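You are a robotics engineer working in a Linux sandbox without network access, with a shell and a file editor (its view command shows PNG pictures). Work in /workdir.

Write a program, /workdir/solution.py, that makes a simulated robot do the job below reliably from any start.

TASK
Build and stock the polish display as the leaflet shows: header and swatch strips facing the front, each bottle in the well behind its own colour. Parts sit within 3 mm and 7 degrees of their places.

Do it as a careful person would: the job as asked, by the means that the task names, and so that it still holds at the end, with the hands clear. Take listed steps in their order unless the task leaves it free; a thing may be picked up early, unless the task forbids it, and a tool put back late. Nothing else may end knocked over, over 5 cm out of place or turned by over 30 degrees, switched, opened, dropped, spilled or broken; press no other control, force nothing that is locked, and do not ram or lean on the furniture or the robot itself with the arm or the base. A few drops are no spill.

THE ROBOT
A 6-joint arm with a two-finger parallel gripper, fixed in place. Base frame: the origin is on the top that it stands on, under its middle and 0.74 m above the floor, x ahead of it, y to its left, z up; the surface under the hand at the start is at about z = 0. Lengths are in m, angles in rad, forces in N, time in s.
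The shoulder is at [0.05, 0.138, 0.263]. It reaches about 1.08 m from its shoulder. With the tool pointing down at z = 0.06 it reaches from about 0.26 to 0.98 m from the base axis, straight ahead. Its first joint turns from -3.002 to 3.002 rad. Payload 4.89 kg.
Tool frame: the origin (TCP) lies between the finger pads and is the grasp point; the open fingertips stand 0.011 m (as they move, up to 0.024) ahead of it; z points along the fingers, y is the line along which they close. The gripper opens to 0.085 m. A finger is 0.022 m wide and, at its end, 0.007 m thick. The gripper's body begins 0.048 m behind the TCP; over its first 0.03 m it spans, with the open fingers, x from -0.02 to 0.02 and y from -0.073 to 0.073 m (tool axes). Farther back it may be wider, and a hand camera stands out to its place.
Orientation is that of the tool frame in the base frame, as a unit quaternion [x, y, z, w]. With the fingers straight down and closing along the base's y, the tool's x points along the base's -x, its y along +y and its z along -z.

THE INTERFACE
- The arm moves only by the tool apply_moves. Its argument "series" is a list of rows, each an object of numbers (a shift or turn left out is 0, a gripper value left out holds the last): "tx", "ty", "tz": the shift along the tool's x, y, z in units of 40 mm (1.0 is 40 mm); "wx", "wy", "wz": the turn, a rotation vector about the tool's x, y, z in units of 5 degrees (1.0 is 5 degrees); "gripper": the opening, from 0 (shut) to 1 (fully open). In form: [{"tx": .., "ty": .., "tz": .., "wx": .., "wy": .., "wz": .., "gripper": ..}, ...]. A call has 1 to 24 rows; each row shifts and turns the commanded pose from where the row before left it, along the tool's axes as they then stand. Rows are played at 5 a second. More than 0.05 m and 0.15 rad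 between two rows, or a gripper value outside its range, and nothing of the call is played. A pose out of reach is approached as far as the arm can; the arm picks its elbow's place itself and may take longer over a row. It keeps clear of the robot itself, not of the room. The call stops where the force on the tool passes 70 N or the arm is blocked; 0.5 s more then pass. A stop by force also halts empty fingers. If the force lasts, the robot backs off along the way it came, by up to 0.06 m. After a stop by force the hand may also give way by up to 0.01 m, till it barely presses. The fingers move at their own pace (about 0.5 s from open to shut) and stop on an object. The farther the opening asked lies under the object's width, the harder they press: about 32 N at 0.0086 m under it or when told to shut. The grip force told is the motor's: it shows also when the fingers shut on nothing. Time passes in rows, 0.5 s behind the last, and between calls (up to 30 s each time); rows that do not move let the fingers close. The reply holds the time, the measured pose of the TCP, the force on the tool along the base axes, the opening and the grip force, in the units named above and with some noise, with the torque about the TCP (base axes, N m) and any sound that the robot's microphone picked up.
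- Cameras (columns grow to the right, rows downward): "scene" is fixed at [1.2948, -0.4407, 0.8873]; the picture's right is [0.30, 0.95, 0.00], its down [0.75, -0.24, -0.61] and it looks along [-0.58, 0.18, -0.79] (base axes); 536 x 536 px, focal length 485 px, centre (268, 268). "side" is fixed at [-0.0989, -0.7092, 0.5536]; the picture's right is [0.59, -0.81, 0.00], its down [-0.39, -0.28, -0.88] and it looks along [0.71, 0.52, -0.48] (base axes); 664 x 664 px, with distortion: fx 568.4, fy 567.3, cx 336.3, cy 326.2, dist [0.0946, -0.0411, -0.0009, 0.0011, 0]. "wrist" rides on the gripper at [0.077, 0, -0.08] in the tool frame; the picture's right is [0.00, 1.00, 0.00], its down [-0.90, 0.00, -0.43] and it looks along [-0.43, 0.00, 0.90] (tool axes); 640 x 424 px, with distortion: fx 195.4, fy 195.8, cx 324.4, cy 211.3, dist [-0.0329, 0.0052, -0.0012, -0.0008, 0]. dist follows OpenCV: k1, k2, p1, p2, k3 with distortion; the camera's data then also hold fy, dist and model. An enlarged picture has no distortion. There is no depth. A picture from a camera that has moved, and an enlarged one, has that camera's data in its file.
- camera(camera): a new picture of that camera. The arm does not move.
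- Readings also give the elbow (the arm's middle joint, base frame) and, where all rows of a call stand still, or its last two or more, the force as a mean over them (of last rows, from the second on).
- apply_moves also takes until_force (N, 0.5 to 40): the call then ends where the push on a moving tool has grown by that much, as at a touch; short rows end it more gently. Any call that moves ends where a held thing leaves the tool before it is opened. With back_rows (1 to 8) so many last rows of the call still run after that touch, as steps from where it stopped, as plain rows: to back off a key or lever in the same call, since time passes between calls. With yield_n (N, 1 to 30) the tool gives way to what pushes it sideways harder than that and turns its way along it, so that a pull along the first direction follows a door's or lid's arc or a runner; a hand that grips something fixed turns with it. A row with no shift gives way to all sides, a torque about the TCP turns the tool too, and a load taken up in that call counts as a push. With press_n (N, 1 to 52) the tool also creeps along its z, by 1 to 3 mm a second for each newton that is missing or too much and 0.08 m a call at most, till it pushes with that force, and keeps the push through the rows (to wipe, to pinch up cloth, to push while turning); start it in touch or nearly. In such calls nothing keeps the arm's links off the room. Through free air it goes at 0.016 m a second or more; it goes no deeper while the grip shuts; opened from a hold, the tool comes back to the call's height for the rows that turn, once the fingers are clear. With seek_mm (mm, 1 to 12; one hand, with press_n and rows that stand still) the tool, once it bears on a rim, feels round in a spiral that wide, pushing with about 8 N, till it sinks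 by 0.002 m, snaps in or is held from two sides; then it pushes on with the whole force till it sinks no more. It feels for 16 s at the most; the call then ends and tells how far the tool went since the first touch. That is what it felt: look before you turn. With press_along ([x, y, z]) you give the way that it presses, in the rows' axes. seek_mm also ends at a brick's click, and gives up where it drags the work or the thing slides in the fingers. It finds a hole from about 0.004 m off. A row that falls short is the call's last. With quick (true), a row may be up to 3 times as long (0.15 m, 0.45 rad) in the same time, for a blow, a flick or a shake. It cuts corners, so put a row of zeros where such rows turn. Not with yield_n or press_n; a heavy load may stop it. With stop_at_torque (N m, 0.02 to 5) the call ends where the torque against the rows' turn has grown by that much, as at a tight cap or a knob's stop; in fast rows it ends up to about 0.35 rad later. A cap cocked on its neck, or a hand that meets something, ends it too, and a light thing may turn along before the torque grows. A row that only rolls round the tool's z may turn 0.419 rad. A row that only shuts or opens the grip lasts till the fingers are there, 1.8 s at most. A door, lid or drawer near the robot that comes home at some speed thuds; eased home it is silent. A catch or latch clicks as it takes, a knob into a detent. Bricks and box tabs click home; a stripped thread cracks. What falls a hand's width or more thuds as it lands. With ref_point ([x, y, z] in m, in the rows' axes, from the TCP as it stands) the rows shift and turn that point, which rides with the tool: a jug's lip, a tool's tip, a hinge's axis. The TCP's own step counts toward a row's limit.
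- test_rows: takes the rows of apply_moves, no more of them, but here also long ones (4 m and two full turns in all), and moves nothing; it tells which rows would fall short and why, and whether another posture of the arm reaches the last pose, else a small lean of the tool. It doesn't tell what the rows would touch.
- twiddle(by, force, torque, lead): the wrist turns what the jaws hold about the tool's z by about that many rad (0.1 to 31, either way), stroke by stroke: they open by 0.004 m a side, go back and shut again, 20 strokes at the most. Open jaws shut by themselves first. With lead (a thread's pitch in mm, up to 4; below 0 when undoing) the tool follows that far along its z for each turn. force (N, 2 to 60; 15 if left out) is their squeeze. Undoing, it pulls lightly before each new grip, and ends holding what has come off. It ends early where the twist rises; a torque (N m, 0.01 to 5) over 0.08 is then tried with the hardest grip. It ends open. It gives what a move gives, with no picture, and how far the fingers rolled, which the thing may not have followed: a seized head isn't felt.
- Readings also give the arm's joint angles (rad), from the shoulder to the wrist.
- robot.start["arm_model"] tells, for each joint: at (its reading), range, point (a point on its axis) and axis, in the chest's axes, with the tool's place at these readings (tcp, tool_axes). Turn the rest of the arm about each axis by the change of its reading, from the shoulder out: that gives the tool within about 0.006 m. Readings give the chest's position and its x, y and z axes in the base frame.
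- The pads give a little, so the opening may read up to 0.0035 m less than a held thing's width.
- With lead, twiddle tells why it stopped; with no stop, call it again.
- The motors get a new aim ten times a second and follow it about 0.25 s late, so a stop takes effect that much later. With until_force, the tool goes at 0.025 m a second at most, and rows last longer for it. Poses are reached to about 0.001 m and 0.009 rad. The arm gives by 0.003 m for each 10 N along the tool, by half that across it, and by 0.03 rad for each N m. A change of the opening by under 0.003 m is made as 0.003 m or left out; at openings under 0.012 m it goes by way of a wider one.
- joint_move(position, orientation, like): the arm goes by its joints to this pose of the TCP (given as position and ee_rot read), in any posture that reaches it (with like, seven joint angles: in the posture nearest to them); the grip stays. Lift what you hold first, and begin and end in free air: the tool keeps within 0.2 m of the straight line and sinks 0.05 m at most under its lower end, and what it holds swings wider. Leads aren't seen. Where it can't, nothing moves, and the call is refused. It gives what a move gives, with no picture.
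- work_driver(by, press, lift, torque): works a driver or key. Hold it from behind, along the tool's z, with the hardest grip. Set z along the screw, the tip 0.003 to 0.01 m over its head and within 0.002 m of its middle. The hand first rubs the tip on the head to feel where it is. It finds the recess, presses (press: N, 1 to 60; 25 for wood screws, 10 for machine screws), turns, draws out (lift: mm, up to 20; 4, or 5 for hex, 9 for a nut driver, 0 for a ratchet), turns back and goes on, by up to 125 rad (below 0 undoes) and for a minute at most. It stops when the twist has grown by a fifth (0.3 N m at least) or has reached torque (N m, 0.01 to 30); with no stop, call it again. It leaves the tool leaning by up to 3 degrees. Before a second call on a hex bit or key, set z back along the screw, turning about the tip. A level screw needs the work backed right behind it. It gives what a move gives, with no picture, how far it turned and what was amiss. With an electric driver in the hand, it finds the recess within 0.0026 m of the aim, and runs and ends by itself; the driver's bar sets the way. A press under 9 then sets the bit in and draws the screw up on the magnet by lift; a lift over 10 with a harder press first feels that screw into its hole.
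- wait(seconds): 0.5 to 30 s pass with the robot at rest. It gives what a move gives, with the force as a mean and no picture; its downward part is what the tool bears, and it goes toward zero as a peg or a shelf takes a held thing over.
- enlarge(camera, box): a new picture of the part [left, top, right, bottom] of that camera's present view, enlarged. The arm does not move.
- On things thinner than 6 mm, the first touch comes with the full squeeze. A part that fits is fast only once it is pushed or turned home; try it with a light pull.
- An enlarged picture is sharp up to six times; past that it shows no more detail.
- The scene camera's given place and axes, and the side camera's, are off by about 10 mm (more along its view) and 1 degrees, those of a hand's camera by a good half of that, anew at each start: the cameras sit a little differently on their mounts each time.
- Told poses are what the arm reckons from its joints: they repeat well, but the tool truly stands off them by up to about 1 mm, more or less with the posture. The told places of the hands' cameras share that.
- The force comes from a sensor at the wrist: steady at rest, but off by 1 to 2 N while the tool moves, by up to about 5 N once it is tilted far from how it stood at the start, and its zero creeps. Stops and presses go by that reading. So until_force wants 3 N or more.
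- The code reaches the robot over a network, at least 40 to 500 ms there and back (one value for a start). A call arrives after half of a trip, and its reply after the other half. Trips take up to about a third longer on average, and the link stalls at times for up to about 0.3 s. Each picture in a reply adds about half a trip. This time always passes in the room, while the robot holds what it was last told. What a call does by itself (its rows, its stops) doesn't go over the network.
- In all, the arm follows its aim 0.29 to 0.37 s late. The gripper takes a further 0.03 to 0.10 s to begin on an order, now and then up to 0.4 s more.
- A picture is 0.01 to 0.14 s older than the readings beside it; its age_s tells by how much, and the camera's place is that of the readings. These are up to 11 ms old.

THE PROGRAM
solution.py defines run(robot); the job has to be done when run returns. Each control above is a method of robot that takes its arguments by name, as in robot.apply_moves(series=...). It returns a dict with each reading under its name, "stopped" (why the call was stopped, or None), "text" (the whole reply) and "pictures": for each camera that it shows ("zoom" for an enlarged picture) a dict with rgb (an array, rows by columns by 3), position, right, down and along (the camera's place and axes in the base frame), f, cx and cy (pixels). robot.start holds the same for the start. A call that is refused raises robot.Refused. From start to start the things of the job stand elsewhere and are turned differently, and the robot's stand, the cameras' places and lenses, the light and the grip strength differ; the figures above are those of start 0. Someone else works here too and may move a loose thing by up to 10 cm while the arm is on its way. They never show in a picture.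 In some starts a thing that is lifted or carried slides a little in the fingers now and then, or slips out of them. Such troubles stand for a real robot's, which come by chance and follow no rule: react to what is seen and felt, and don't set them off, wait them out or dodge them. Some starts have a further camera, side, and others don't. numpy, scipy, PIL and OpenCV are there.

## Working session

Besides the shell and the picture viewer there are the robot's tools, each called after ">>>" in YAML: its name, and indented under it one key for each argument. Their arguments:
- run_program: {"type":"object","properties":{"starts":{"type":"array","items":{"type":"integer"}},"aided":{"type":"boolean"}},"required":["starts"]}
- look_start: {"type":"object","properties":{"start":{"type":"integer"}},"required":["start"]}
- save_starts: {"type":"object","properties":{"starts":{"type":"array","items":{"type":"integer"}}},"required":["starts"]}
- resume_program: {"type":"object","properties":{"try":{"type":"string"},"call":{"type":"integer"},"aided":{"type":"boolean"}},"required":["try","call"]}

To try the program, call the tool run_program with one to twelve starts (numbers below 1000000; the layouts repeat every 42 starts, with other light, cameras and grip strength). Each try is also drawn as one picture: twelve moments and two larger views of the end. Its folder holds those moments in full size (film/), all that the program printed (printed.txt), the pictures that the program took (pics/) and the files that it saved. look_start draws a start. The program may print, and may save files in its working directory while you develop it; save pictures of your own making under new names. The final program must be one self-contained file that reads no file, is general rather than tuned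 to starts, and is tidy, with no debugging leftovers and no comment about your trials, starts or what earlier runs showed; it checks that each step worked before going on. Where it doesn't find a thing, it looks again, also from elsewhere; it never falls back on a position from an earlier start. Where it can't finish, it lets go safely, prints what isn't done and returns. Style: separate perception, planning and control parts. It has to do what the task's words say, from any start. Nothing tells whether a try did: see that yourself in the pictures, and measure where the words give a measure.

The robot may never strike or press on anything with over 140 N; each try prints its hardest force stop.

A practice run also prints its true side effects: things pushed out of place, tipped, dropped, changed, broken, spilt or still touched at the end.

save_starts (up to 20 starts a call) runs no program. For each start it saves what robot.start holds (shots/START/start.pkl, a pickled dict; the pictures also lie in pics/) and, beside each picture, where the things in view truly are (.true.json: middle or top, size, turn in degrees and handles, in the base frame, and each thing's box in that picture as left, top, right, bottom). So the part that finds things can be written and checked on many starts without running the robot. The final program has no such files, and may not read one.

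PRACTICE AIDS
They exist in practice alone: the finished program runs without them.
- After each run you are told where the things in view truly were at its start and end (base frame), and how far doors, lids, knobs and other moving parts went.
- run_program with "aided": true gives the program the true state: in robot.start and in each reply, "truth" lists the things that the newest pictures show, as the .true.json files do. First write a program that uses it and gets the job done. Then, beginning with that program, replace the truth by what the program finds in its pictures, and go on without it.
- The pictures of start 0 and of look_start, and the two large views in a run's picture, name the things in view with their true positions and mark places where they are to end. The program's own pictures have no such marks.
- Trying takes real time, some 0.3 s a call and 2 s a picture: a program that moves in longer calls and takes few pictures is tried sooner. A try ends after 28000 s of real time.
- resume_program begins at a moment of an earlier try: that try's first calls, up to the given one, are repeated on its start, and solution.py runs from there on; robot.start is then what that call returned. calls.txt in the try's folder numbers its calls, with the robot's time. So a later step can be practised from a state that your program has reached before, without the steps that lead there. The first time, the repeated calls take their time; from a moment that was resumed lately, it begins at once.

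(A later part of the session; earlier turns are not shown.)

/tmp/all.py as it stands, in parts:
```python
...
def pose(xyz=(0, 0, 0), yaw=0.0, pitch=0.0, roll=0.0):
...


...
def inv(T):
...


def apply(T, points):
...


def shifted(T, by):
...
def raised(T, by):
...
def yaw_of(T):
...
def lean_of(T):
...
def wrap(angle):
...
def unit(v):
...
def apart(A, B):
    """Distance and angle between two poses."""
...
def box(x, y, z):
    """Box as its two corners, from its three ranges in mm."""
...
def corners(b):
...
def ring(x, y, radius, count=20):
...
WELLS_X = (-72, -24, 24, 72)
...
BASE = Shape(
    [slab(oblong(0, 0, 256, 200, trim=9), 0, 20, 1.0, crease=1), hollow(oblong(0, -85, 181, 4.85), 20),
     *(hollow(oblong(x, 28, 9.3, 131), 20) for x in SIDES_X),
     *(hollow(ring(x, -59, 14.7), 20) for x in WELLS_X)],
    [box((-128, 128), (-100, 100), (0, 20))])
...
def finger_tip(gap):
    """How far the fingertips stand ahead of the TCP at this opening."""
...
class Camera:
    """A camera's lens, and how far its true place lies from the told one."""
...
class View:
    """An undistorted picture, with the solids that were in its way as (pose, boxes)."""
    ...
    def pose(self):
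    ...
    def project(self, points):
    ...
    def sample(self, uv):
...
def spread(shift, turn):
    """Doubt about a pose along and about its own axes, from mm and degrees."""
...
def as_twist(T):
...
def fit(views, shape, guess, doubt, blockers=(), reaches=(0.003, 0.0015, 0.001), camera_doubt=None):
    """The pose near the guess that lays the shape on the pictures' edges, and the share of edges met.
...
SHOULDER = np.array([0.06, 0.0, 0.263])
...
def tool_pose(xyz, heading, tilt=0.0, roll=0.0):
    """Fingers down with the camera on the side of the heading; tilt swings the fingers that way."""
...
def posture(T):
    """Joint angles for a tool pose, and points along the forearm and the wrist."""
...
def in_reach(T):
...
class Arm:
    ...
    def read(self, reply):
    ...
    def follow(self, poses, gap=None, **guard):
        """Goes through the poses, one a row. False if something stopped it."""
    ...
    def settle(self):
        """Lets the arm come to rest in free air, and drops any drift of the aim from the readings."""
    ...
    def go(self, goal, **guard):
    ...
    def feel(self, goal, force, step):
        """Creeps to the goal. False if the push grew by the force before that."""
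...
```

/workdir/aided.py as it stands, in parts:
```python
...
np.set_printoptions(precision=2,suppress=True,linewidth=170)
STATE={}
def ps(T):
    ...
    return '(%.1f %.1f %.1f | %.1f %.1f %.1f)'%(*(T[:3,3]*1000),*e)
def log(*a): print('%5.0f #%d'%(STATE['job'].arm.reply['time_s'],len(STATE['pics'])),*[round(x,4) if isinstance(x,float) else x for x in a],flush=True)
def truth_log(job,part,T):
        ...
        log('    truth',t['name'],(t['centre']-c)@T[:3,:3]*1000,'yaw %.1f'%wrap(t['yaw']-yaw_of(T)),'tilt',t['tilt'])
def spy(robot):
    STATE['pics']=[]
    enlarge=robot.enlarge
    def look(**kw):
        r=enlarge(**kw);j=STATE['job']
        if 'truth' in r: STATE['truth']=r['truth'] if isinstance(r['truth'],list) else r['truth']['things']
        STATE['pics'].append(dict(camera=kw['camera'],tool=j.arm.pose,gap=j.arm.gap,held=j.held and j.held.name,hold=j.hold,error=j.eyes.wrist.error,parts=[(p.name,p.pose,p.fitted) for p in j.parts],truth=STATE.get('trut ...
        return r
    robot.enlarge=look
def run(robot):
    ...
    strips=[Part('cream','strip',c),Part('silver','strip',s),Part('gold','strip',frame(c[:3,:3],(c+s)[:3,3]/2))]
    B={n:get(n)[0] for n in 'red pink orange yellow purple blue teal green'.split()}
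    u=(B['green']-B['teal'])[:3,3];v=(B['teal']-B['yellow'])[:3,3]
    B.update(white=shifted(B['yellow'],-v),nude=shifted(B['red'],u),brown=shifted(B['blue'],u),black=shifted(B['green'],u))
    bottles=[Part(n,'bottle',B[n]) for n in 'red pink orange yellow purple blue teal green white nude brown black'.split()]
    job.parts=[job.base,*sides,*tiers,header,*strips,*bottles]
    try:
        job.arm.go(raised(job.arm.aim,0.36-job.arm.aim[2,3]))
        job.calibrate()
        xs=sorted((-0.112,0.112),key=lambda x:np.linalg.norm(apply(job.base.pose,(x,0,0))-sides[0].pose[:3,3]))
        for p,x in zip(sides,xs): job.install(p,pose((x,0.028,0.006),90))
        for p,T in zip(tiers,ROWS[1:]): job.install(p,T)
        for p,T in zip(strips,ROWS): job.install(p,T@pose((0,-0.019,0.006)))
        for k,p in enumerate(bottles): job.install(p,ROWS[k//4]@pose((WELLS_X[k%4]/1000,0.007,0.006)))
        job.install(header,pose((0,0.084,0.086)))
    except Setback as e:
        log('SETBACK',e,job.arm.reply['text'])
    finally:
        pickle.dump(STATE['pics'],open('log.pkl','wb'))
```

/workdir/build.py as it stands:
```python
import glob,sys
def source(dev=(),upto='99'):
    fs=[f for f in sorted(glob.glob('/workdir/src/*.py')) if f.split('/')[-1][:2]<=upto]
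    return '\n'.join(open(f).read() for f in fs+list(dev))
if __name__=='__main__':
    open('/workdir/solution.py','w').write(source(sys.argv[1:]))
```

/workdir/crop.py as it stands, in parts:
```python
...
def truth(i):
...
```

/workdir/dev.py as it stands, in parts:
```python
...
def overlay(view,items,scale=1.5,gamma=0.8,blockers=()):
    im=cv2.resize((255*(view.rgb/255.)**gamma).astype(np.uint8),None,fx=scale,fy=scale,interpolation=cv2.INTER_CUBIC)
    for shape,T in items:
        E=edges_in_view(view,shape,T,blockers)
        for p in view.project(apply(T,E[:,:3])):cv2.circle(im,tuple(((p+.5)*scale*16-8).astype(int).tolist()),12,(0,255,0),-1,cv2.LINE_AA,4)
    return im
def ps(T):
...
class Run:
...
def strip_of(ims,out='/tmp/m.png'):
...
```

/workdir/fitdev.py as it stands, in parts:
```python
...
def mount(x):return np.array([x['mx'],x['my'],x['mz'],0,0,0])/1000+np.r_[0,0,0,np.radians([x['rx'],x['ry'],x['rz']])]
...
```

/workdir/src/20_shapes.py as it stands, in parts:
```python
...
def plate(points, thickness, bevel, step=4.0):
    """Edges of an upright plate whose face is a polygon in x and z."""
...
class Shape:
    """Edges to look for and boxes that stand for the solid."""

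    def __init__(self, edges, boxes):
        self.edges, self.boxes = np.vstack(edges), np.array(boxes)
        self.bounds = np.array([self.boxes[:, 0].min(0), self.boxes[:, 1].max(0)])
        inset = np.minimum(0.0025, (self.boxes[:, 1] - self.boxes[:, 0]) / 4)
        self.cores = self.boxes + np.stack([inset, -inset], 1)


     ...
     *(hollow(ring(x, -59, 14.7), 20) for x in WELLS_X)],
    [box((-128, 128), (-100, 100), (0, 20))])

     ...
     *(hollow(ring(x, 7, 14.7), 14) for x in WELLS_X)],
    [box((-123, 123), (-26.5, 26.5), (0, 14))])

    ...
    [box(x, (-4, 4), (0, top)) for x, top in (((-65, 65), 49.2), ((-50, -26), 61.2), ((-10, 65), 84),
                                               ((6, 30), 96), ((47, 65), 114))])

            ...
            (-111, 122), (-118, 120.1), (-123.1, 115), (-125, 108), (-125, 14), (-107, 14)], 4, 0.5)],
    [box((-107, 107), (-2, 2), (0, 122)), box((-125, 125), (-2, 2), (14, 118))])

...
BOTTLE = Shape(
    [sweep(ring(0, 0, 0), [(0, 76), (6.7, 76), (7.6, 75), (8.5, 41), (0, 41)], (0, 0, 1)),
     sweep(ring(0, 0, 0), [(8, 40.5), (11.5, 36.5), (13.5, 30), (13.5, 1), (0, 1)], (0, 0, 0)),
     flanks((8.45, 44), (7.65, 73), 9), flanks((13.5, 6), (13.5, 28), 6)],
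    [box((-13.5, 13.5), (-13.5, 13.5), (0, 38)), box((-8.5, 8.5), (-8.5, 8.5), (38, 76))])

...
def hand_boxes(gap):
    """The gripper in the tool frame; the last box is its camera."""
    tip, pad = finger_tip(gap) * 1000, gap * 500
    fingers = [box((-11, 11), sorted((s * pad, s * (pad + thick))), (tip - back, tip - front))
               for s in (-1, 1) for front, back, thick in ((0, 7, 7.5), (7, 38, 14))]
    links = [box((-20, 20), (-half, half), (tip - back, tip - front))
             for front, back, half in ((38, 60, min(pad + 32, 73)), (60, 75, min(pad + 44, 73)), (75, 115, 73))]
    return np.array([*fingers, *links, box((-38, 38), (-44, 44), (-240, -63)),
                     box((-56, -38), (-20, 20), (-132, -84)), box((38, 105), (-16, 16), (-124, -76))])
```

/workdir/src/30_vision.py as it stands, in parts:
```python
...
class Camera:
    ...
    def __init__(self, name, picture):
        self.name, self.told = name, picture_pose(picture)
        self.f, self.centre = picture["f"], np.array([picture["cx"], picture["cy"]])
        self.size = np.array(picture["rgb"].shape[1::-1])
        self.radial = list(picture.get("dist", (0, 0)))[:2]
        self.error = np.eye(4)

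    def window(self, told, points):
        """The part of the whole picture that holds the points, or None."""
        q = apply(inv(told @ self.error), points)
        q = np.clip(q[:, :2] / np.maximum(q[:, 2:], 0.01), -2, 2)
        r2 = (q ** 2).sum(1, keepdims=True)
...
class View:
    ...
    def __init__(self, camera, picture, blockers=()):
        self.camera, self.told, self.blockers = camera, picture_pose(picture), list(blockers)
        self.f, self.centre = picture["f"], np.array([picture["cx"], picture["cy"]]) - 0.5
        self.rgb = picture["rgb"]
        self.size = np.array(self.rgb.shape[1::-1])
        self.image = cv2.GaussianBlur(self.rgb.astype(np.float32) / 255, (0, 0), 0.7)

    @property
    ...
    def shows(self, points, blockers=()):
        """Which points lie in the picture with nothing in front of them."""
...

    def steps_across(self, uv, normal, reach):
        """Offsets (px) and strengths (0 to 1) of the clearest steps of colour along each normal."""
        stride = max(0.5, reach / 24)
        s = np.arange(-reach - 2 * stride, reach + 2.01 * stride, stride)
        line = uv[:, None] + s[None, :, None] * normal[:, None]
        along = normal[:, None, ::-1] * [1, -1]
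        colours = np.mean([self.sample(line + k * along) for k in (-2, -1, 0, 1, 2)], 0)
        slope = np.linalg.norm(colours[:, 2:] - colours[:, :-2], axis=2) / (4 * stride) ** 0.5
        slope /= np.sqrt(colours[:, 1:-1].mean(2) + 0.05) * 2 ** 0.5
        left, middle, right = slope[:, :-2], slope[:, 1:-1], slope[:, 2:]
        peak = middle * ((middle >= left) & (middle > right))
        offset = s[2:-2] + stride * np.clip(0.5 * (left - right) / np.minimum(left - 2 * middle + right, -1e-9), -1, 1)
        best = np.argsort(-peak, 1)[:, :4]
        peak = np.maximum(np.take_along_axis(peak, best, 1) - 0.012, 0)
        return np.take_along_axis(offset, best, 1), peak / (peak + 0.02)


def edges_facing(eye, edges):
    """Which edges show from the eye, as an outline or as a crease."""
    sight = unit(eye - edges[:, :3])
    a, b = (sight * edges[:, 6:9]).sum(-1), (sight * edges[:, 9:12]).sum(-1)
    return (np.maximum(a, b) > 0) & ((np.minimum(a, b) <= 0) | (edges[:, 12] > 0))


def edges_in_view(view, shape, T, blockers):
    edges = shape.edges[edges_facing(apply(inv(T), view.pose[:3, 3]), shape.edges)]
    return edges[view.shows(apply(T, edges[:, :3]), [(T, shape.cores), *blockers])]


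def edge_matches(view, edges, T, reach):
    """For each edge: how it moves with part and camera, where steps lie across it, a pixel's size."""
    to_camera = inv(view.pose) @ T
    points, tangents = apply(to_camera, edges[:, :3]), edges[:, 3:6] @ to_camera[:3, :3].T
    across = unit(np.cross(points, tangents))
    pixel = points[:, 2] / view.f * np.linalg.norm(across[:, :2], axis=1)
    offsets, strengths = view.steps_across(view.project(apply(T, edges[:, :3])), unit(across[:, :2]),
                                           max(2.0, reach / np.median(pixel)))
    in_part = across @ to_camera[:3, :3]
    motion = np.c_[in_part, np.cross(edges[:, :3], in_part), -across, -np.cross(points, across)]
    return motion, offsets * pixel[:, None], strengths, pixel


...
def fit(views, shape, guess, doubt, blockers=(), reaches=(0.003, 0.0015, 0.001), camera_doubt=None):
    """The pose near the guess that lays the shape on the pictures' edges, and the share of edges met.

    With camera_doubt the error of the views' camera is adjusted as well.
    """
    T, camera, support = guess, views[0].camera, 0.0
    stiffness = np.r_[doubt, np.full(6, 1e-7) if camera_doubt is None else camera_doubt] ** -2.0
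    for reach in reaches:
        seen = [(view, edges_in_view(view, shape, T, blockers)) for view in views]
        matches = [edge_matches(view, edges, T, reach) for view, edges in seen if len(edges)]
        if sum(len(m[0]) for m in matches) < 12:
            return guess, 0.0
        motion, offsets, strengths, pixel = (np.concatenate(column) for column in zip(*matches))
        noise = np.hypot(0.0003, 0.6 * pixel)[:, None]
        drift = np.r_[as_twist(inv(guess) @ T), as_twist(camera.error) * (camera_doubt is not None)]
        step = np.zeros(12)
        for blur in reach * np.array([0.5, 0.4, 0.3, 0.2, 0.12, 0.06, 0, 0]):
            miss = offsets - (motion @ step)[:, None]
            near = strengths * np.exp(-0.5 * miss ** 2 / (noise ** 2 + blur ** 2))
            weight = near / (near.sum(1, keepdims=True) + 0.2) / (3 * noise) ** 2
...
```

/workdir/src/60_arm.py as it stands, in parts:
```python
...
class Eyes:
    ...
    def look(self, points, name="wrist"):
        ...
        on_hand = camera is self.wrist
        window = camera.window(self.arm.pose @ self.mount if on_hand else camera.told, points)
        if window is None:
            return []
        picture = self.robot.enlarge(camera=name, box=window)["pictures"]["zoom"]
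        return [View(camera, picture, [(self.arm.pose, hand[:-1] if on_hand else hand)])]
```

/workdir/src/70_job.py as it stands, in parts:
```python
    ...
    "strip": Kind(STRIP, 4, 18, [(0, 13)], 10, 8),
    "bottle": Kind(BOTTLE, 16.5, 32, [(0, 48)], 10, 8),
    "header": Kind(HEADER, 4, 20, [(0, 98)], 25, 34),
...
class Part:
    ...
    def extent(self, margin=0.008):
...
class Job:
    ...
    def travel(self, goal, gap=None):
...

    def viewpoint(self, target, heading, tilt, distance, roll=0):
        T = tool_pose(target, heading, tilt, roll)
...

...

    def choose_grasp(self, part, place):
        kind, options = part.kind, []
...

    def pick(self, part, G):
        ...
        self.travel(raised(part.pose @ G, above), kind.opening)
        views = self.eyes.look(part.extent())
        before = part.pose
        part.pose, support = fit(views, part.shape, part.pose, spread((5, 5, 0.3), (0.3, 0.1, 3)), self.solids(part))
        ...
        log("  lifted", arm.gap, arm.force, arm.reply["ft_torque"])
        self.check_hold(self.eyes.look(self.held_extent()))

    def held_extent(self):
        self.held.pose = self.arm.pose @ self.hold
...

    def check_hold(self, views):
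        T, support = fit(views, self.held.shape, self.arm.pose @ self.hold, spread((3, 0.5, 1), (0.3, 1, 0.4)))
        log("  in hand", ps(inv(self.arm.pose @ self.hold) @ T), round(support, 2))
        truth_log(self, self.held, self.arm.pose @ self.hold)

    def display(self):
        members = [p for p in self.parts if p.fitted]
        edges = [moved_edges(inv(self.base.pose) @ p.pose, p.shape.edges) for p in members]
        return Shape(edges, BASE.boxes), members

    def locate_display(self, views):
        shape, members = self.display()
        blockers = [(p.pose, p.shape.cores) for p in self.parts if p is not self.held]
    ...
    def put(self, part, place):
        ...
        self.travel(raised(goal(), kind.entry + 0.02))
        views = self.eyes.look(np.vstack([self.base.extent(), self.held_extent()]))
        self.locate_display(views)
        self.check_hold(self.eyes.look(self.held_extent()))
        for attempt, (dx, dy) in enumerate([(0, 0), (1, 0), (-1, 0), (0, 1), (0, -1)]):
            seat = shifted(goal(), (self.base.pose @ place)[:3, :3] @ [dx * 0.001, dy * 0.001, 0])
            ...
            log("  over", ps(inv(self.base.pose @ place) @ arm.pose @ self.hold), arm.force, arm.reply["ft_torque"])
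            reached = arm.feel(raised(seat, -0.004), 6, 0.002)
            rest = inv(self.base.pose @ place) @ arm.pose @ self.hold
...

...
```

View /tmp/m.png

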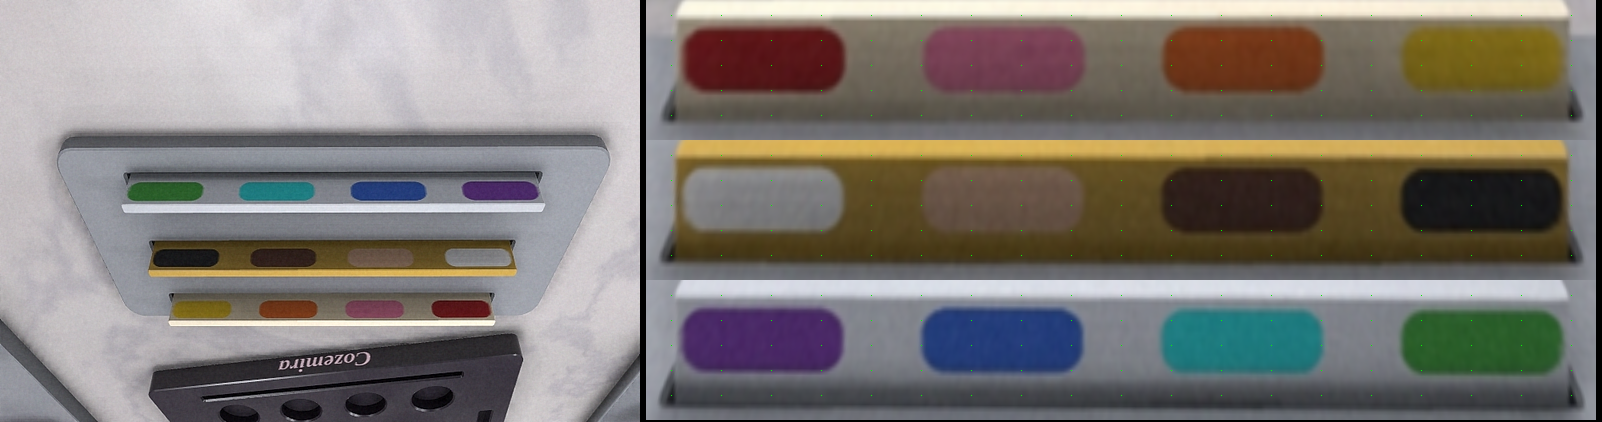

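```bash
cd /workdir; cat > /tmp/t2.py <<'E'
exec(open('/workdir/dev.py').read())
from crop import truth
from scipy.optimize import least_squares
R=Run('013');j=json.load(open(R.dir+'/pics/000_scene.json'));j['rgb']=cv2.imread(R.dir+'/pics/000_scene.png')[...,::-1]
ims=[]
for i in(11,8,29):
    s=pickle.load(open(f'shots/{i}/start.pkl','rb'));p=s['pictures']['scene'];v=View(Camera('scene',p),p)
    b=[t for t in truth(i) if 'base' in t['name']][0];B=pose((*b['centre'][:2],0),b['yaw'])
    fit([v],BASE,B,spread(.01,.001),reaches=(.03,.02,.012,.008,.004),camera_doubt=spread(3,1.5))
    if i==11:
        uv=(np.array([(1241,102),(1153,241),(1274,394),(1412,262)])-[697,0]+.5)/1.3-.5
        f=lambda x:(v.project(apply(pose((x[0],x[1],0),x[2],0,-x[3]),[(-x[4]/2,0,x[5]),(-x[4]/2,0,0),(x[4]/2,0,0)]))-uv[:3]).ravel()
    if i==8:
        uv=(np.array([(1198,772),(1114,902),(1232,1046),(1353,915)])-[697,697]+.5)/1.3-.5
        f=lambda x:(v.project(apply(pose((x[0],x[1],0),x[2],0,-x[3]),[(-x[4]/2,0,x[5]),(-x[4]/2,0,0),(x[4]/2,0,0),(x[4]/2,0,x[5])]))-uv).ravel()
    if i in(11,8):
        r=least_squares(f,[B[0,3],B[1,3]+.13,0,35,.42,.3]);print(i,r.x*[1e3,1e3,1,1,1e3,1e3],r.fun,b['centre'])
        x=r.x;T=pose((x[0],x[1],0),x[2],0,-x[3])
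        a,z=np.meshgrid(np.arange(-240,240,0.8),np.arange(330,-20,-0.8))
        im=(v.sample(v.project(apply(T,np.stack([a,0*a,z],-1)/1000)))*255).astype(np.uint8);im[37::25,::25]=(0,255,0);ims.append(im)
strip_of(ims)
E
python /tmp/t2.py
```

```text
11 [595.88   9.47   4.54  26.63 399.84 296.92] [ 0.  0.  0.  0. -0.  0.] [0.612, -0.155, 0.01]
8 [525.89   7.67  -7.64  30.16 418.55 302.44] [-0.52  0.11  0.51  0.03 -0.54 -0.21  0.53  0.06] [0.57, -0.17, 0.01]
```

View /tmp/m.png

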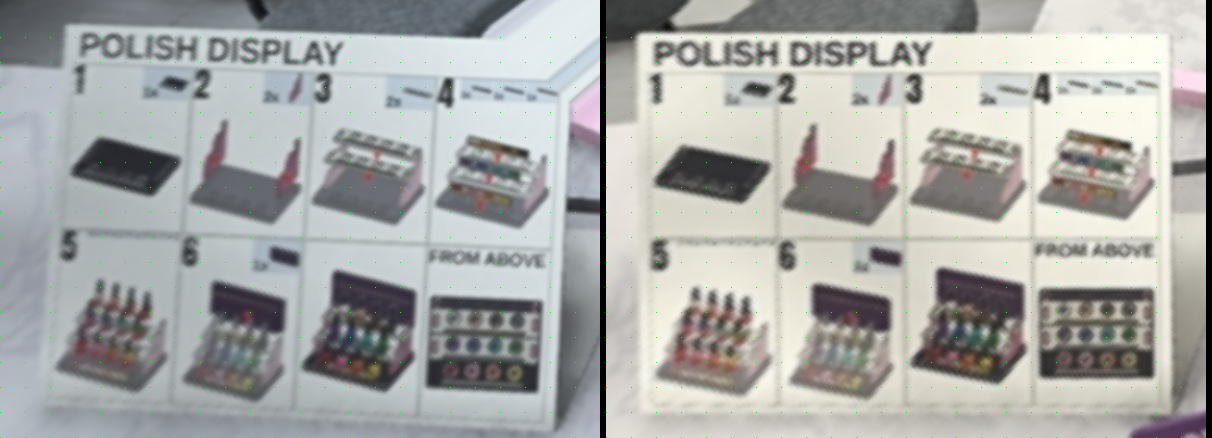

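```bash
cd /workdir; python - <<'E'
import re
p='src/20_shapes.py';s=open(p).read()
s=s.replace('''    """Edges to look for and boxes that stand for the solid."""

    def __init__(self, edges, boxes):
        self.edges, self.boxes = np.vstack(edges), np.array(boxes)
''','''    """Edges to look for, boxes that stand for the solid, and spots that show its paint."""

    def __init__(self, edges, boxes, paint=None, spots=((0,), (0,), (0,))):
        self.edges, self.boxes = np.vstack(edges), np.array(boxes)
        self.paint, self.spots = paint, np.array(list(product(*spots))) / 1000
''')
s=s.replace('[box((-128, 128), (-100, 100), (0, 20))])','[box((-128, 128), (-100, 100), (0, 20))], "dark", ((-105, 0, 105), (-80, 0, 80), (18,)))')
s=s.replace('[box((-123, 123), (-26.5, 26.5), (0, 14))])','[box((-123, 123), (-26.5, 26.5), (0, 14))], "white", ((-96, -48, 0, 48, 96), (-8, 14), (12,)))')
s=s.replace('((6, 30), 96), ((47, 65), 114))])','((6, 30), 96), ((47, 65), 114))],\n    "pink", ((-52, -18, 18, 52), (0,), (25, 42)))')
s=s.replace('box((-125, 125), (-2, 2), (14, 118))])','box((-125, 125), (-2, 2), (14, 118))],\n    "purple", ((-105, -35, 35, 105), (0,), (40, 70, 112)))')
s=s.replace('box((-8.5, 8.5), (-8.5, 8.5), (38, 76))])','''box((-8.5, 8.5), (-8.5, 8.5), (38, 76))],
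    "dark", ((0,), (0,), (44, 52, 60, 68)))

LEAFLET = Shape(
    [plate([(-210, 0), (210, 0), (210, 297), (-210, 297)], 2, 0.1, 20),
     *(plate([(x, z), (x + 100, z), (x + 100, z + 130), (x, z + 130)], 0.4, 0.1, 20)
       for x, z in product((-200, -100, 0, 100), (8, 138)))],
    [box((-215, 215), (0, 20), (0, 302))], "white", ((-195, -100, 0, 100, 195), (0,), (16, 138, 262)))''')
old=s[s.index('    fingers = [box'):s.index('    return np.array([*fingers')]
s=s.replace(old,'''    fingers = [box((-half, half), sorted((s * inner, s * min(pad + thick, 73))), (tip - back, tip - front))
               for s in (-1, 1) for front, back, half, inner, thick in (
                   (0, 7, 11, pad, 7.5), (7, 38, 11, pad, 14), (38, 60, 20, pad, 32),
                   (60, 75, 20, min(pad, 20), 44), (75, 115, 20, min(pad, 8), 73))]
''').replace('[*fingers, *links, box','[*fingers, box')
open(p,'w').write(s)
p='src/30_vision.py';s=open(p).read()
s=s.replace('''        self.error = np.eye(4)

''','''        self.error = np.eye(4)
        pixels = picture["rgb"][::4, ::4].reshape(-1, 3).astype(float)
        pale = np.median(pixels[pixels.min(1) >= np.percentile(pixels.min(1), 60)], 0)
        self.cast = (pale / pale.mean()).astype(np.float32)

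''')
s=s.replace('''self.image = cv2.GaussianBlur(self.rgb.astype(np.float32) / 255, (0, 0), 0.7)
''','''self.image = cv2.GaussianBlur(self.rgb.astype(np.float32) / 255 / camera.cast, (0, 0), 0.7)
        self.fields = {}
''')
s=s.replace('''    def steps_across(self''','''    def edge_field(self, radius):
        """For eight directions, how clearly an edge runs that way within the radius (px) of each pixel."""
        if 0 not in self.fields:
            gx, gy = (cv2.Sobel(self.image, cv2.CV_32F, *order) / 8 for order in ((1, 0), (0, 1)))
            a, b = (cv2.GaussianBlur(m.sum(2), (0, 0), 1.0) for m in (gy * gy - gx * gx, -2 * gx * gy))
            power = np.hypot(a, b) / (self.image.mean(2) + 0.05)
            strength = power / (power + max(0.0003, 8 * np.median(power)))
            angle = np.arctan2(b, a)[..., None] - np.arange(8, dtype=np.float32) * np.float32(np.pi / 4)
            self.fields[0] = (255 * strength[..., None] * np.exp(3 * (np.cos(angle) - 1))).astype(np.uint8)
        radius = int(round(1.4 ** round(np.log(np.clip(radius, 1, 40)) / np.log(1.4))))
        if radius not in self.fields:
            wide = cv2.dilate(self.fields[0], np.ones((2 * radius - 1,) * 2, np.uint8))
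            wide = cv2.blur(wide, (radius // 2 * 2 + 1,) * 2).astype(np.int16)
            self.fields[radius] = ((wide - wide.sum(2, keepdims=True) // 12) // 2).astype(np.int8)
        return self.fields[radius]

    def steps_across(self''')
s=s.replace('''    sight = unit(eye - edges[:, :3])
    a, b = (sight * edges[:, 6:9]).sum(-1), (sight * edges[:, 9:12]).sum(-1)
''','''    a, b = (eye @ edges[:, k:k + 3].T - (edges[:, :3] * edges[:, k:k + 3]).sum(1) for k in (6, 9))
''').replace('Which edges show from the eye,','Which edges show from the eye (or eyes),')
open(p,'w').write(s)
p='src/60_arm.py';s=open(p).read()
s=s.replace('''        window = camera.window(self.arm.pose @ self.mount if on_hand else camera.told, points)
''','''        told = self.arm.pose @ self.mount if on_hand else camera.told
        window = camera.window(told, points)
''').replace('''        return [View(camera, picture, [''','''        picture = dict(picture, position=told[:3, 3])
        return [View(camera, picture, [''')
open(p,'w').write(s)
E
cat > src/40_search.py <<'E'

# ----------------------------------------------------------------------------
# Perception: searching many poses for a part
# ----------------------------------------------------------------------------
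PAINTS = {
    "dark": lambda r, g, b: np.maximum(np.maximum(r, g), b) < 0.45,
    "white": lambda r, g, b: (g > 0.5) & (np.abs(r - g) < 0.12) & (np.abs(b - g) < 0.15),
    "pink": lambda r, g, b: (r > 1.1 * g) & (b > 1.02 * g) & (r > b) & (r > 0.25),
    "purple": lambda r, g, b: (b > 1.2 * g) & (r > 1.1 * g) & (b > 0.95 * r),
}


def in_camera(view, poses, points):
    """Camera-frame poses, and the points' rays and pixel numbers (-1 outside the picture) for each pose."""
    to_camera = (inv(view.pose)[:3] @ poses).astype(np.float32)
    q = to_camera[:, :, :3] @ points.T.astype(np.float32) + to_camera[:, :, 3:]
    depth = np.maximum(q[:, 2], 1e-3)
    rays = q[:, 0] / depth, q[:, 1] / depth
    u, v = ((ray * np.float32(view.f) + np.float32(c + 0.5)).astype(np.int32) for ray, c in zip(rays, view.centre))
    inside = (u > 0) & (u < view.size[0]) & (v > 0) & (v < view.size[1])
    return to_camera, rays, np.where(inside, v * view.size[0] + u, -1)


def paint_share(views, shape, poses):
    """For each pose, the share of the shape's spots that show its paint."""
    right, seen = np.zeros(len(poses)), np.zeros(len(poses))
    for view in views:
        mask = PAINTS[shape.paint](*np.moveaxis(view.image, 2, 0)).ravel()
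        pixels = in_camera(view, poses, shape.spots)[2]
        right += (mask[pixels] & (pixels >= 0)).sum(1)
        seen += (pixels >= 0).sum(1)
    return right / np.maximum(seen, len(shape.spots) / 2)


def edge_share(views, shape, poses, tolerance, count, blockers=()):
    """For each pose, how well about so many of the shape's edges a view are met within the tolerance."""
    total, seen = np.zeros(len(poses)), np.zeros(len(poses))
    samples = poses[np.linspace(0, len(poses) - 1, 12).astype(int)]
    for view in views:
        chance = sum(visible(view, shape, T, blockers) for T in samples) / len(samples)
        if not chance.any():
            continue
        draw = np.random.default_rng(0).random(len(chance)) ** (1 / np.maximum(chance, 1e-9) ** 2)
        edges = shape.edges[np.argsort(-draw)[:min(count, np.count_nonzero(chance))]].astype(np.float32)
        distance = np.linalg.norm(poses[::1 + len(poses) // 500, :3, 3] - view.pose[:3, 3], axis=1)
        field = view.edge_field(tolerance * view.f / np.percentile(distance, 30)).reshape(-1, 8)
        for k in range(0, len(poses), 4000):
            to_camera, (u, v), pixels = in_camera(view, poses[k:k + 4000], edges[:, :3])
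            t = to_camera[:, :, :3] @ edges[:, 3:6].T
            way = np.rint(np.arctan2(t[:, 1] - v * t[:, 2], t[:, 0] - u * t[:, 2]) * (8 / np.pi)).astype(np.int32) & 7
            shown = (pixels >= 0) & edges_facing(-np.einsum("nji,nj->ni", to_camera[:, :, :3], to_camera[:, :, 3]), edges)
            total[k:k + 4000] += (field[pixels, way] * shown).sum(1) / 100
            seen[k:k + 4000] += shown.sum(1)
    return total / np.maximum(seen, 0.5 * seen.max() + 1e-9)


def grid(*axes):
    """All poses from lists of x, y, z and of turns (degrees) about x, y, z."""
    values = np.stack(np.meshgrid(*axes, indexing="ij"), -1).reshape(-1, 6)
    poses = np.tile(np.eye(4), (len(values), 1, 1))
    poses[:, :3, :3] = Rotation.from_rotvec(np.radians(values[:, 3:])).as_matrix()
    poses[:, :3, 3] = values[:, :3]
    return poses


def stirred(poses, changes):
    """Each pose shifted, and turned about its own origin, by each change (world axes)."""
    result = np.tile(np.eye(4), (len(poses), len(changes), 1, 1))
    result[..., :3, :3] = changes[:, :3, :3] @ poses[:, None, :3, :3]
    result[..., :3, 3] = changes[:, :3, 3] + poses[:, None, :3, 3]
    return result


def best_apart(poses, scores, cell, count, turns):
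    """The best poses, one from each cell of place and, if it matters, of direction."""
    order = np.argsort(-scores)[:40 * count]
    keys = np.c_[poses[order, :3, 3] / cell, poses[order, :3, :2].reshape(-1, 6) * 1.5 * turns]
    first = np.unique(np.rint(keys), axis=0, return_index=True)[1]
    return poses[order[np.sort(first)[:count]]]


def search(views, shape, rests, centre, radius, count=1, blockers=()):
    """Finds a shape that lies on the table in one of its rests. Gives (pose, support), best first."""
    size = np.linalg.norm(shape.bounds[1] - shape.bounds[0])
    step = float(np.clip(size / 30, 0.004, 0.012))
    turn = min(10.0, np.degrees(2 * step / size))
    turns = not (shape is BOTTLE and all(lean_of(T) < 45 for T in rests))
    places = grid(*[np.arange(-radius, radius + step, step)] * 2, 0, 0, 0, 0)[:, :3, 3]
    places = places[np.linalg.norm(places, axis=1) <= radius] + [*centre[:2], 0]
    poses = []
    for rest, yaw in product(rests, np.arange(0, 360, turn) if turns else [0]):
        batch = np.tile(pose(yaw=yaw) @ rest, (len(places), 1, 1))
        batch[:, :3, 3] += places
        poses.append(batch[paint_share(views, shape, batch) > 0.5] if shape.paint else batch)
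    poses = np.concatenate(poses)
    if not len(poses):
        return []
    scores = edge_share(views, shape, poses, step, int(np.clip(3e6 / len(poses), 20, 200)), blockers)
    for keep, fraction in ((100 + 10 * count, 0.6), (30 + 5 * count, 0.35), (8 + 3 * count, 0.18)):
        near = np.array([-fraction, 0, fraction])
        poses = stirred(best_apart(poses, scores, 1.5 * step, keep, turns),
                        grid(near * step, near * step, 0, 0, 0, near * turn if turns else 0))
        scores = edge_share(views, shape, poses.reshape(-1, 4, 4), fraction * step, 300, blockers)
        scores = scores.reshape(poses.shape[:2])
        poses, scores = poses[np.arange(len(poses)), scores.argmax(1)], scores.max(1)
    fits = [fit(views, shape, T, resting_doubt(T), blockers)
            for T in best_apart(poses, scores, step, 3 + 2 * count, turns)]
    return sorted(fits, key=lambda found: -found[1])


def resting_doubt(T, shift=5.0, lift=1.0, turn=3.0, lean=0.3):
    """Doubt about a thing that rests on something level: large along it, small across it."""
    up = np.abs(T[2, :3]) > 0.75
    return spread(np.where(up, lift, shift), np.where(up, turn, lean))
E
python - <<'E'
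p='/workdir/src/30_vision.py';s=open(p).read()
old=s[s.index('def edges_in_view'):s.index('def edge_matches')]
s=s.replace(old,'''def visible(view, shape, T, blockers):
    """Which of a shape's edges the view shows."""
    shown = edges_facing(apply(inv(T), view.pose[:3, 3]), shape.edges)
    shown[shown] = view.shows(apply(T, shape.edges[shown, :3]), [(T, shape.cores), *blockers])
    return shown


''').replace('edges_in_view(view, shape, T, blockers))','shape.edges[visible(view, shape, T, blockers)])')
open(p,'w').write(s)
p='/workdir/dev.py';s=open(p).read()
s=s.replace('edges_in_view(view,shape,T,blockers)','shape.edges[visible(view,shape,T,blockers)]')
open(p,'w').write(s)
E
cat > /tmp/t3.py <<'E'
exec(open('/workdir/dev.py').read())
from crop import truth
ims=[]
for i in [*range(0,40),42,45,51,59,84,87]:
    if i==3:continue
    s=pickle.load(open(f'shots/{i}/start.pkl','rb'));p=s['pictures']['scene'];v=View(Camera('scene',p),p)
    b=[t for t in truth(i) if 'base' in t['name']][0];t=time.time()
    f=search([v],BASE,[np.eye(4)],(0.55,0),0.5)
    d=inv(pose((*b['centre'][:2],0),b['yaw']))@f[0][0];t=time.time()-t
    others=[su for T,su in f if apart(T,f[0][0])[0]>.03]
    L=search([v],LEAFLET,[pose(roll=-30)],f[0][0][:3,3],0.3)
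    print(i,'%.0f %.0f %.0f'%(*d[:2,3]*1000,yaw_of(d)),round(f[0][1],2),np.round(others[:1],2),'%.1fs'%t,'leaf',L and ps(inv(f[0][0])@L[0][0]),L and round(L[0][1],2),v.camera.cast)
E
python /tmp/t3.py
```

```text
0 -4 -1 0 0.58 [] 0.7s leaf (12.1 154.3 4.3 | -4.92 0.33 -30.35) 0.34 [0.98 1.   1.02]
1 25 3 -0 0.62 [] 0.8s leaf (-6.2 148.7 1.9 | 1.30 -0.29 -29.85) 0.38 [1.04 1.   0.96]
2 13 -16 -0 0.39 [0.21] 0.6s leaf (-42.2 149.9 -1.6 | -3.80 0.05 -30.14) 0.42 [0.96 1.01 1.03]
4 -12 28 0 0.48 [0.26] 0.6s leaf (-30.0 119.7 -2.2 | 0.79 -1.47 -30.17) 0.27 [0.98 1.   1.02]
5 -2 4 1 0.66 [] 0.6s leaf (117.9 21.2 -0.0 | -83.92 -0.49 -29.98) 0.33 [1.05 1.   0.96]
6 12 22 -1 0.53 [0.32] 0.7s leaf (-73.0 147.2 1.7 | 4.83 0.68 -30.04) 0.41 [1.02 1.01 0.97]
7 -23 -22 1 0.54 [0.3] 0.6s leaf (-16.8 140.4 6.6 | -8.51 0.29 -29.62) 0.35 [1.04 1.   0.96]
8 22 -10 -0 0.64 [0.36] 0.7s leaf (-37.7 176.3 5.1 | -9.65 0.06 -30.25) 0.42 [1.02 1.01 0.98]
9 -11 14 -2 0.52 [0.36] 0.8s leaf (-53.0 -147.0 -3.2 | 171.26 0.52 -30.29) 0.41 [1.   1.01 0.99]
10 -7 12 1 0.62 [0.3] 0.5s leaf (-128.6 100.1 -0.0 | 91.01 0.37 -30.22) 0.42 [1. 1. 1.]
11 -16 4 1 0.56 [0.26] 0.6s leaf (76.4 270.0 -5.1 | 167.60 1.03 -29.28) 0.27 [0.95 1.   1.05]
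12 -8 -17 0 0.47 [0.23] 0.7s leaf (-0.9 204.9 3.8 | 156.63 0.63 -30.94) 0.36 [1.01 0.99 1.  ]
13 7 6 0 0.6 [0.37] 0.7s leaf (169.7 -106.0 -1.8 | 176.13 -0.85 -28.98) 0.42 [1.07 1.   0.93]
14 30 -11 -1 0.47 [] 0.6s leaf (104.8 -258.3 -4.2 | -173.33 -1.08 -30.02) 0.57 [1. 1. 1.]
15 -3 -0 0 0.52 [0.35] 0.6s leaf (-42.2 147.7 8.3 | -0.49 -1.07 -29.71) 0.45 [1.07 0.99 0.93]
16 -23 14 0 0.63 [0.36] 0.8s leaf (-30.1 151.1 1.5 | -6.47 0.28 -30.31) 0.39 [1.02 1.01 0.96]
17 11 -6 -2 0.6 [0.37] 0.6s leaf (-39.7 150.1 0.3 | -5.92 -0.80 -29.78) 0.4 [1.02 1.   0.98]
18 16 -36 -1 0.52 [0.27] 0.6s leaf (106.4 -285.6 -1.4 | 177.15 -1.01 -29.53) 0.32 [0.99 1.   1.01]
19 -28 35 1 0.58 [0.31] 0.5s leaf (-26.4 173.6 -0.3 | -16.50 -0.15 -30.24) 0.42 [0.99 1.   1.01]
20 35 -19 2 0.44 [0.35] 0.7s leaf (-35.3 174.6 -4.0 | -9.42 -1.62 -29.93) 0.4 [0.99 0.99 1.01]
21 11 20 -1 0.62 [0.38] 0.6s leaf (5.8 131.7 4.0 | -5.43 -0.07 -30.18) 0.46 [0.98 1.   1.02]
22 -22 -30 -1 0.53 [0.35] 0.6s leaf (247.0 99.8 0.9 | 178.17 -0.07 -30.64) 0.36 [1.02 1.   0.98]
23 12 -13 -0 0.51 [0.35] 0.7s leaf (143.3 107.1 1.6 | 179.71 -0.61 -30.50) 0.35 [1.01 1.01 0.98]
24 3 8 1 0.62 [0.37] 0.6s leaf (200.3 -98.5 -2.7 | 166.91 -0.67 -29.68) 0.42 [1.03 1.   0.97]
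25 13 -2 1 0.43 [0.33] 0.6s leaf (-29.7 129.7 1.2 | 3.17 0.19 -29.42) 0.44 [1.04 1.   0.96]
26 -22 -17 1 0.58 [0.31] 0.5s leaf (123.0 113.0 0.5 | -178.89 -0.06 -29.46) 0.39 [1.01 1.   0.99]
27 -3 -2 -0 0.59 [0.26] 0.6s leaf (-39.8 153.7 1.2 | 1.10 0.64 -30.35) 0.33 [0.99 1.   1.  ]
28 11 -7 -0 0.5 [0.29] 0.6s leaf (7.8 136.6 5.1 | 2.06 -0.94 -29.20) 0.34 [0.86 1.03 1.11]
29 -7 7 0 0.59 [0.39] 0.6s leaf (17.4 -147.2 6.1 | 173.53 -0.49 -29.75) 0.46 [1.01 1.   0.99]
30 7 10 1 0.6 [0.32] 0.6s leaf (-25.0 144.1 1.0 | 1.13 0.07 -30.06) 0.39 [1.01 0.99 1.  ]
31 -3 -14 -0 0.47 [] 0.6s leaf (-34.1 161.9 -0.6 | -8.08 1.75 -29.72) 0.44 [0.99 1.   1.01]
32 -26 6 0 0.6 [0.35] 0.6s leaf (275.8 -78.8 1.5 | 179.34 0.58 -29.50) 0.27 [0.97 0.99 1.04]
33 16 6 0 0.53 [0.42] 0.6s leaf (94.1 260.1 -0.2 | 0.13 -0.82 -30.25) 0.29 [1.02 1.   0.97]
34 -7 24 -1 0.58 [0.32] 0.5s leaf (49.8 166.8 2.3 | 2.26 -0.52 -30.69) 0.39 [1.04 1.   0.96]
35 -26 17 -1 0.63 [0.32] 0.6s leaf (241.8 -118.8 2.1 | 169.34 0.86 -29.61) 0.3 [0.97 1.   1.02]
36 1 20 1 0.54 [0.25] 0.5s leaf (-118.1 -71.8 -0.4 | 83.84 0.96 -29.47) 0.35 [1.06 1.   0.93]
37 -2 -6 -0 0.6 [0.22] 0.6s leaf (70.9 149.1 6.0 | -10.08 -0.29 -29.72) 0.34 [0.99 1.01 1.  ]
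38 -21 40 0 0.43 [0.2] 0.6s leaf (202.0 101.4 -1.5 | 162.83 0.79 -29.24) 0.31 [0.96 1.02 1.02]
39 44 -4 0 0.43 [0.3] 0.6s leaf (277.7 -65.2 -2.1 | -172.75 -0.06 -29.36) 0.37 [1.06 0.99 0.95]
42 6 6 -0 0.53 [0.3] 0.5s leaf (11.6 152.9 5.2 | -5.08 0.38 -29.91) 0.45 [1.02 1.   0.99]
45 21 -12 -0 0.61 [0.34] 0.6s leaf (93.1 -142.9 2.2 | 178.91 -0.26 -29.92) 0.42 [1.01 1.   0.99]
51 -34 43 -1 0.44 [] 0.6s leaf (30.7 249.4 -0.0 | -6.11 -0.36 -29.85) 0.52 [1.01 1.01 0.98]
59 -3 23 0 0.46 [0.35] 0.5s leaf (217.8 -141.6 -6.8 | 177.74 -1.25 -29.40) 0.42 [1.03 1.01 0.96]
84 12 -8 -0 0.44 [0.3] 0.6s leaf (21.8 141.5 0.2 | -7.12 -1.17 -30.04) 0.39 [1.02 0.99 0.99]
87 -17 -18 0 0.6 [0.32] 0.7s leaf (77.0 -138.2 2.5 | 179.57 0.52 -30.41) 0.36 [1.02 1.   0.98]
```

```bash
cd /workdir; python - <<'E'
p='src/70_job.py';s=open(p).read()
old=s[s.index('    def viewpoint('):s.index('    def choose_grasp')]
s=s.replace(old,'''    def stand(self, eye, target, headings=range(0, 360, 20), roll=0):
        """Puts the wrist camera at the eye, with the target in the part of its view that the fingers leave free."""
        sight, options = np.subtract(target, eye), []
        for heading in headings:
            tilt = np.degrees(np.arctan2(sight @ pose(yaw=heading)[:3, 0], -sight[2])) + 7
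            T = tool_pose(eye, heading, tilt, roll) @ pose(-self.eyes.mount[:3, 3])
            if in_reach(T):
                turn = np.degrees(posture(T)[0][5] - posture(self.arm.aim)[0][5])
                options.append((abs(tilt) + 0.1 * abs(turn), T))
        for _, T in sorted(options, key=lambda option: option[0])[:4]:
            try:
                self.travel(T)
                return True
            except Setback:
                continue
        return False

    def calibrate(self):
        centre, views = apply(self.base.pose, (0, 0, 0.02)), []
        outward = np.degrees(np.arctan2(centre[1], centre[0] - SHOULDER[0])) + 20
        for turn, back, height, roll in ((0, -0.05, 0.39, 0), (0, 0.08, 0.23, 0), (90, -0.07, 0.25, 18),
                                         (180, 0.08, 0.24, 0), (180, -0.06, 0.39, 0)):
            eye = apply(pose(centre, outward + turn), (-back, 0, height))
            if self.stand(eye, centre, [outward + turn], roll):
                views += self.eyes.look(self.base.extent())
                if height > 0.3:
                    TAG("leaflet")
                    for y in (-0.25, 0.25):
                        self.eyes.look(apply(self.base.pose, corners(box((-250, 250), (y * 1000 - 130, y * 1000 + 130), (0, 100)))))
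                    TAG("base")
        self.base_views = views
        self.refine_camera((0.012, 0.008, 0.005, 0.003, 0.0015, 0.001, 0.001))

    def refine_camera(self, reaches=(0.002, 0.001, 0.001)):
        self.base.pose, support = fit(self.base_views, BASE, self.base.pose, spread(20, (0.15, 0.15, 5)),
                                      reaches=reaches, camera_doubt=spread(8, 1))
        log("calibrated", ps(self.base.pose), support, as_twist(self.eyes.wrist.error) * np.repeat([1e3, 57.3], 3))

    def scan(self, centre, radius, across, height=0.4):
        views = []
        circle = np.c_[ring(0, 0, radius)[:, :2], np.zeros(20)] + [*centre[:2], 0.03]
        for side in (-1, 1):
            eye = np.array([*centre[:2], height]) + side * 0.38 * height * across
            inward = unit((SHOULDER - eye) * [1, 1, 0]) * np.sign(np.hypot(*(eye - SHOULDER)[:2]) - 0.55)
            for pull in (0, 0.06, 0.12, 0.18):
                if self.stand(eye + pull * inward, circle.mean(0)):
                    TAG("zone")
                    views += self.eyes.look(circle)
                    TAG("base")
                    self.base_views += self.eyes.look(self.base.extent())
                    break
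        return views

    def locate_held(self, views):
        pads, T = self.arm.pose @ pose((0, 0, finger_tip(self.arm.gap) - 0.012)), self.arm.pose @ self.hold
        blockers = [(p.pose, p.shape.cores) for p in self.parts if p is not self.held]
        for span, tolerance in ((1.0, 0.002), (0.3, 0.001)):
            shifts, turns = span * np.arange(-0.012, 0.0121, 0.002), span * np.arange(-8, 8.1, 1.0)
            changes = grid(shifts, 0, shifts, 0, turns, 0)
            poses = pads @ changes @ inv(pads) @ T
            cost = np.linalg.norm(changes[:, :3, 3], axis=1) + 0.05 * np.abs(changes[:, 0, 2])
            T = poses[np.argmax(edge_share(views, self.held.shape, poses, tolerance, 400, blockers) - 2 * cost)]
        T, support = fit(views, self.held.shape, T, spread((2, 1, 2), (0.25, 1.5, 0.7)), blockers, (0.0015, 0.001))
        return T, support

''')
old=s[s.index('    def check_hold'):s.index('    def display(')]
s=s.replace(old,'''    def check_hold(self, views):
        TAG("fixed")
        for name in self.eyes.cameras:
            if name != "wrist":
                self.eyes.look(np.vstack([self.held_extent(), self.held_extent() - Z * 0.04]), name)
        TAG("")
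        T, support = self.locate_held(views)
        log("  in hand", ps(inv(self.arm.pose @ self.hold) @ T), round(support, 2))
        self.hold = inv(self.arm.pose) @ T
        truth_log(self, self.held, T)

''')
s=s.replace('''        self.check_hold(self.eyes.look(self.held_extent()))

    def held''','''        TAG("lifted")
        self.check_hold(self.eyes.look(self.held_extent()))

    def held''')
old=s[s.index('        views = self.eyes.look(np.vstack([self.base.extent(), self.held_extent()]))'):s.index('        for attempt, (dx')]
s=s.replace(old,'''        def measure():
            TAG("display")
            self.locate_display(self.eyes.look(self.base.extent()))
            TAG("hover")
            self.check_hold(self.eyes.look(self.held_extent()))
        measure()
        EXPERIMENT(self, part, place, goal, measure)
''')
s=s.replace('reached = arm.feel(raised(seat, -0.004), 6, 0.002)','reached = arm.feel(raised(seat, -0.004), 12, 0.002)')
s=s.replace('''        views = self.eyes.look(part.extent())
        before''','''        TAG("pick")
        views = self.eyes.look(part.extent())
        before''').replace('''        views = self.eyes.look(part.extent())
        T, support = fit(views, part.shape, part.pose, spread((2, 2''','''        TAG("seated")
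        views = self.eyes.look(part.extent())
        T, support = fit(views, part.shape, part.pose, spread((2, 2''')
s=s.replace('[(0, 48)], 10, 8)','[(0, 48)], 10, 10)')
open(p,'w').write(s)
p='aided.py';s=open(p).read()
s=s.replace("for x in a],flush=True)","for x in a],flush=True,file=STATE['out'])").replace("STATE={}","STATE={'tag':''}\ndef TAG(t):STATE['tag']=t")
s=s.replace("dict(camera=kw['camera'],","dict(tag=STATE['tag'],camera=kw['camera'],").replace("    spy(robot)\n","    STATE['out']=open('log.txt','w');STATE['done']=set()\n    spy(robot)\n")
s=s.replace("pic={k:v for k,v in r['pictures']['zoom'].items() if k!='rgb'}))","pic={k:v for k,v in r['pictures']['zoom'].items() if k!='rgb'}))\n        if kw['camera']=='wrist':STATE['pics'][-1]['pic']['position']=(j.arm.pose@j.eyes.mount)[:3,3]")
s=s.replace("        job.calibrate()\n","""        TAG('base');job.calibrate()
        W=job.base.pose if abs(wrap(yaw_of(job.base.pose)-yaw_of(c)))<90 else job.base.pose@pose(yaw=180)
        s=np.sign((W[:3,3]-SHOULDER)@W[:3,0])
        for x,y in((-0.33,-0.1),(0,-0.15),(0.32,-0.1)): job.scan(apply(W,(s*x,y,0)),0.25,W[:3,1])
        job.refine_camera()
        TAG('scenecal')
        for n in job.eyes.cameras:
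            if n!='wrist':
                for g in([job.base],sides+tiers+[header],bottles): job.eyes.look(np.vstack([p.extent(0.04) for p in g]),n)
""").replace("(WELLS_X[k%4]/1000,0.007,0.006)","(WELLS_X[k%4]/1000,0.007,0.004)")
s+='''
def EXPERIMENT(job,part,place,goal,measure):
    arm,kind=job.arm,part.kind
    if id(kind) in STATE['done']: return
    STATE['done'].add(id(kind))
    for mode,(dx,dy) in [('plain',(0,0)),('plain',(0,1.3)),('yield',(0,1.3)),('plain',(1.5,0)),('yield',(1.5,0)),('seek',(0,2.5))]:
        seat=shifted(goal(),(job.base.pose@place)[:3,:3]@[dx*.001,dy*.001,0])
        arm.go(raised(seat,kind.entry+0.004));arm.settle()
        over=ps(inv(job.base.pose@place)@arm.pose@job.hold);t=arm.reply['time_s']
        n=int((kind.entry+0.008)/0.002)
        line=[raised(seat,z) for z in np.linspace(kind.entry+0.004,-0.004,n+1)[1:]]
        try:
            if mode=='plain': arm.follow(line,until_force=14)
            elif mode=='yield': arm.follow(line,until_force=14,yield_n=2)
            else:
                arm.follow(line,until_force=4)
                arm.follow([arm.aim]*3,press_n=10,seek_mm=4,press_along=(-arm.aim[2,:3]).tolist())
        except arm.robot.Refused as e: log('refused',e)
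        log('  EXP',mode,dx,dy,over,'->',ps(inv(job.base.pose@place)@arm.pose@job.hold),arm.force,arm.reply['ft_torque'],'%.1fs'%(arm.reply['time_s']-t),(arm.reply['stopped'] or '')[:60] if mode!='seek' else arm.reply['text'][:400].replace('\\n',' | '))
        arm.aim=arm.pose
        arm.go(raised(arm.aim,0.004+kind.entry));arm.go(raised(goal(),kind.entry+0.02));arm.settle()
        measure()
'''
s=s.replace("pickle.dump(STATE['pics'],open('log.pkl','wb'))","pickle.dump(STATE['pics'],open('log.pkl','wb'));STATE['out'].close()")
open(p,'w').write(s)
E
python build.py aided.py; python -c "import solution"
```

```text
(no output)
```

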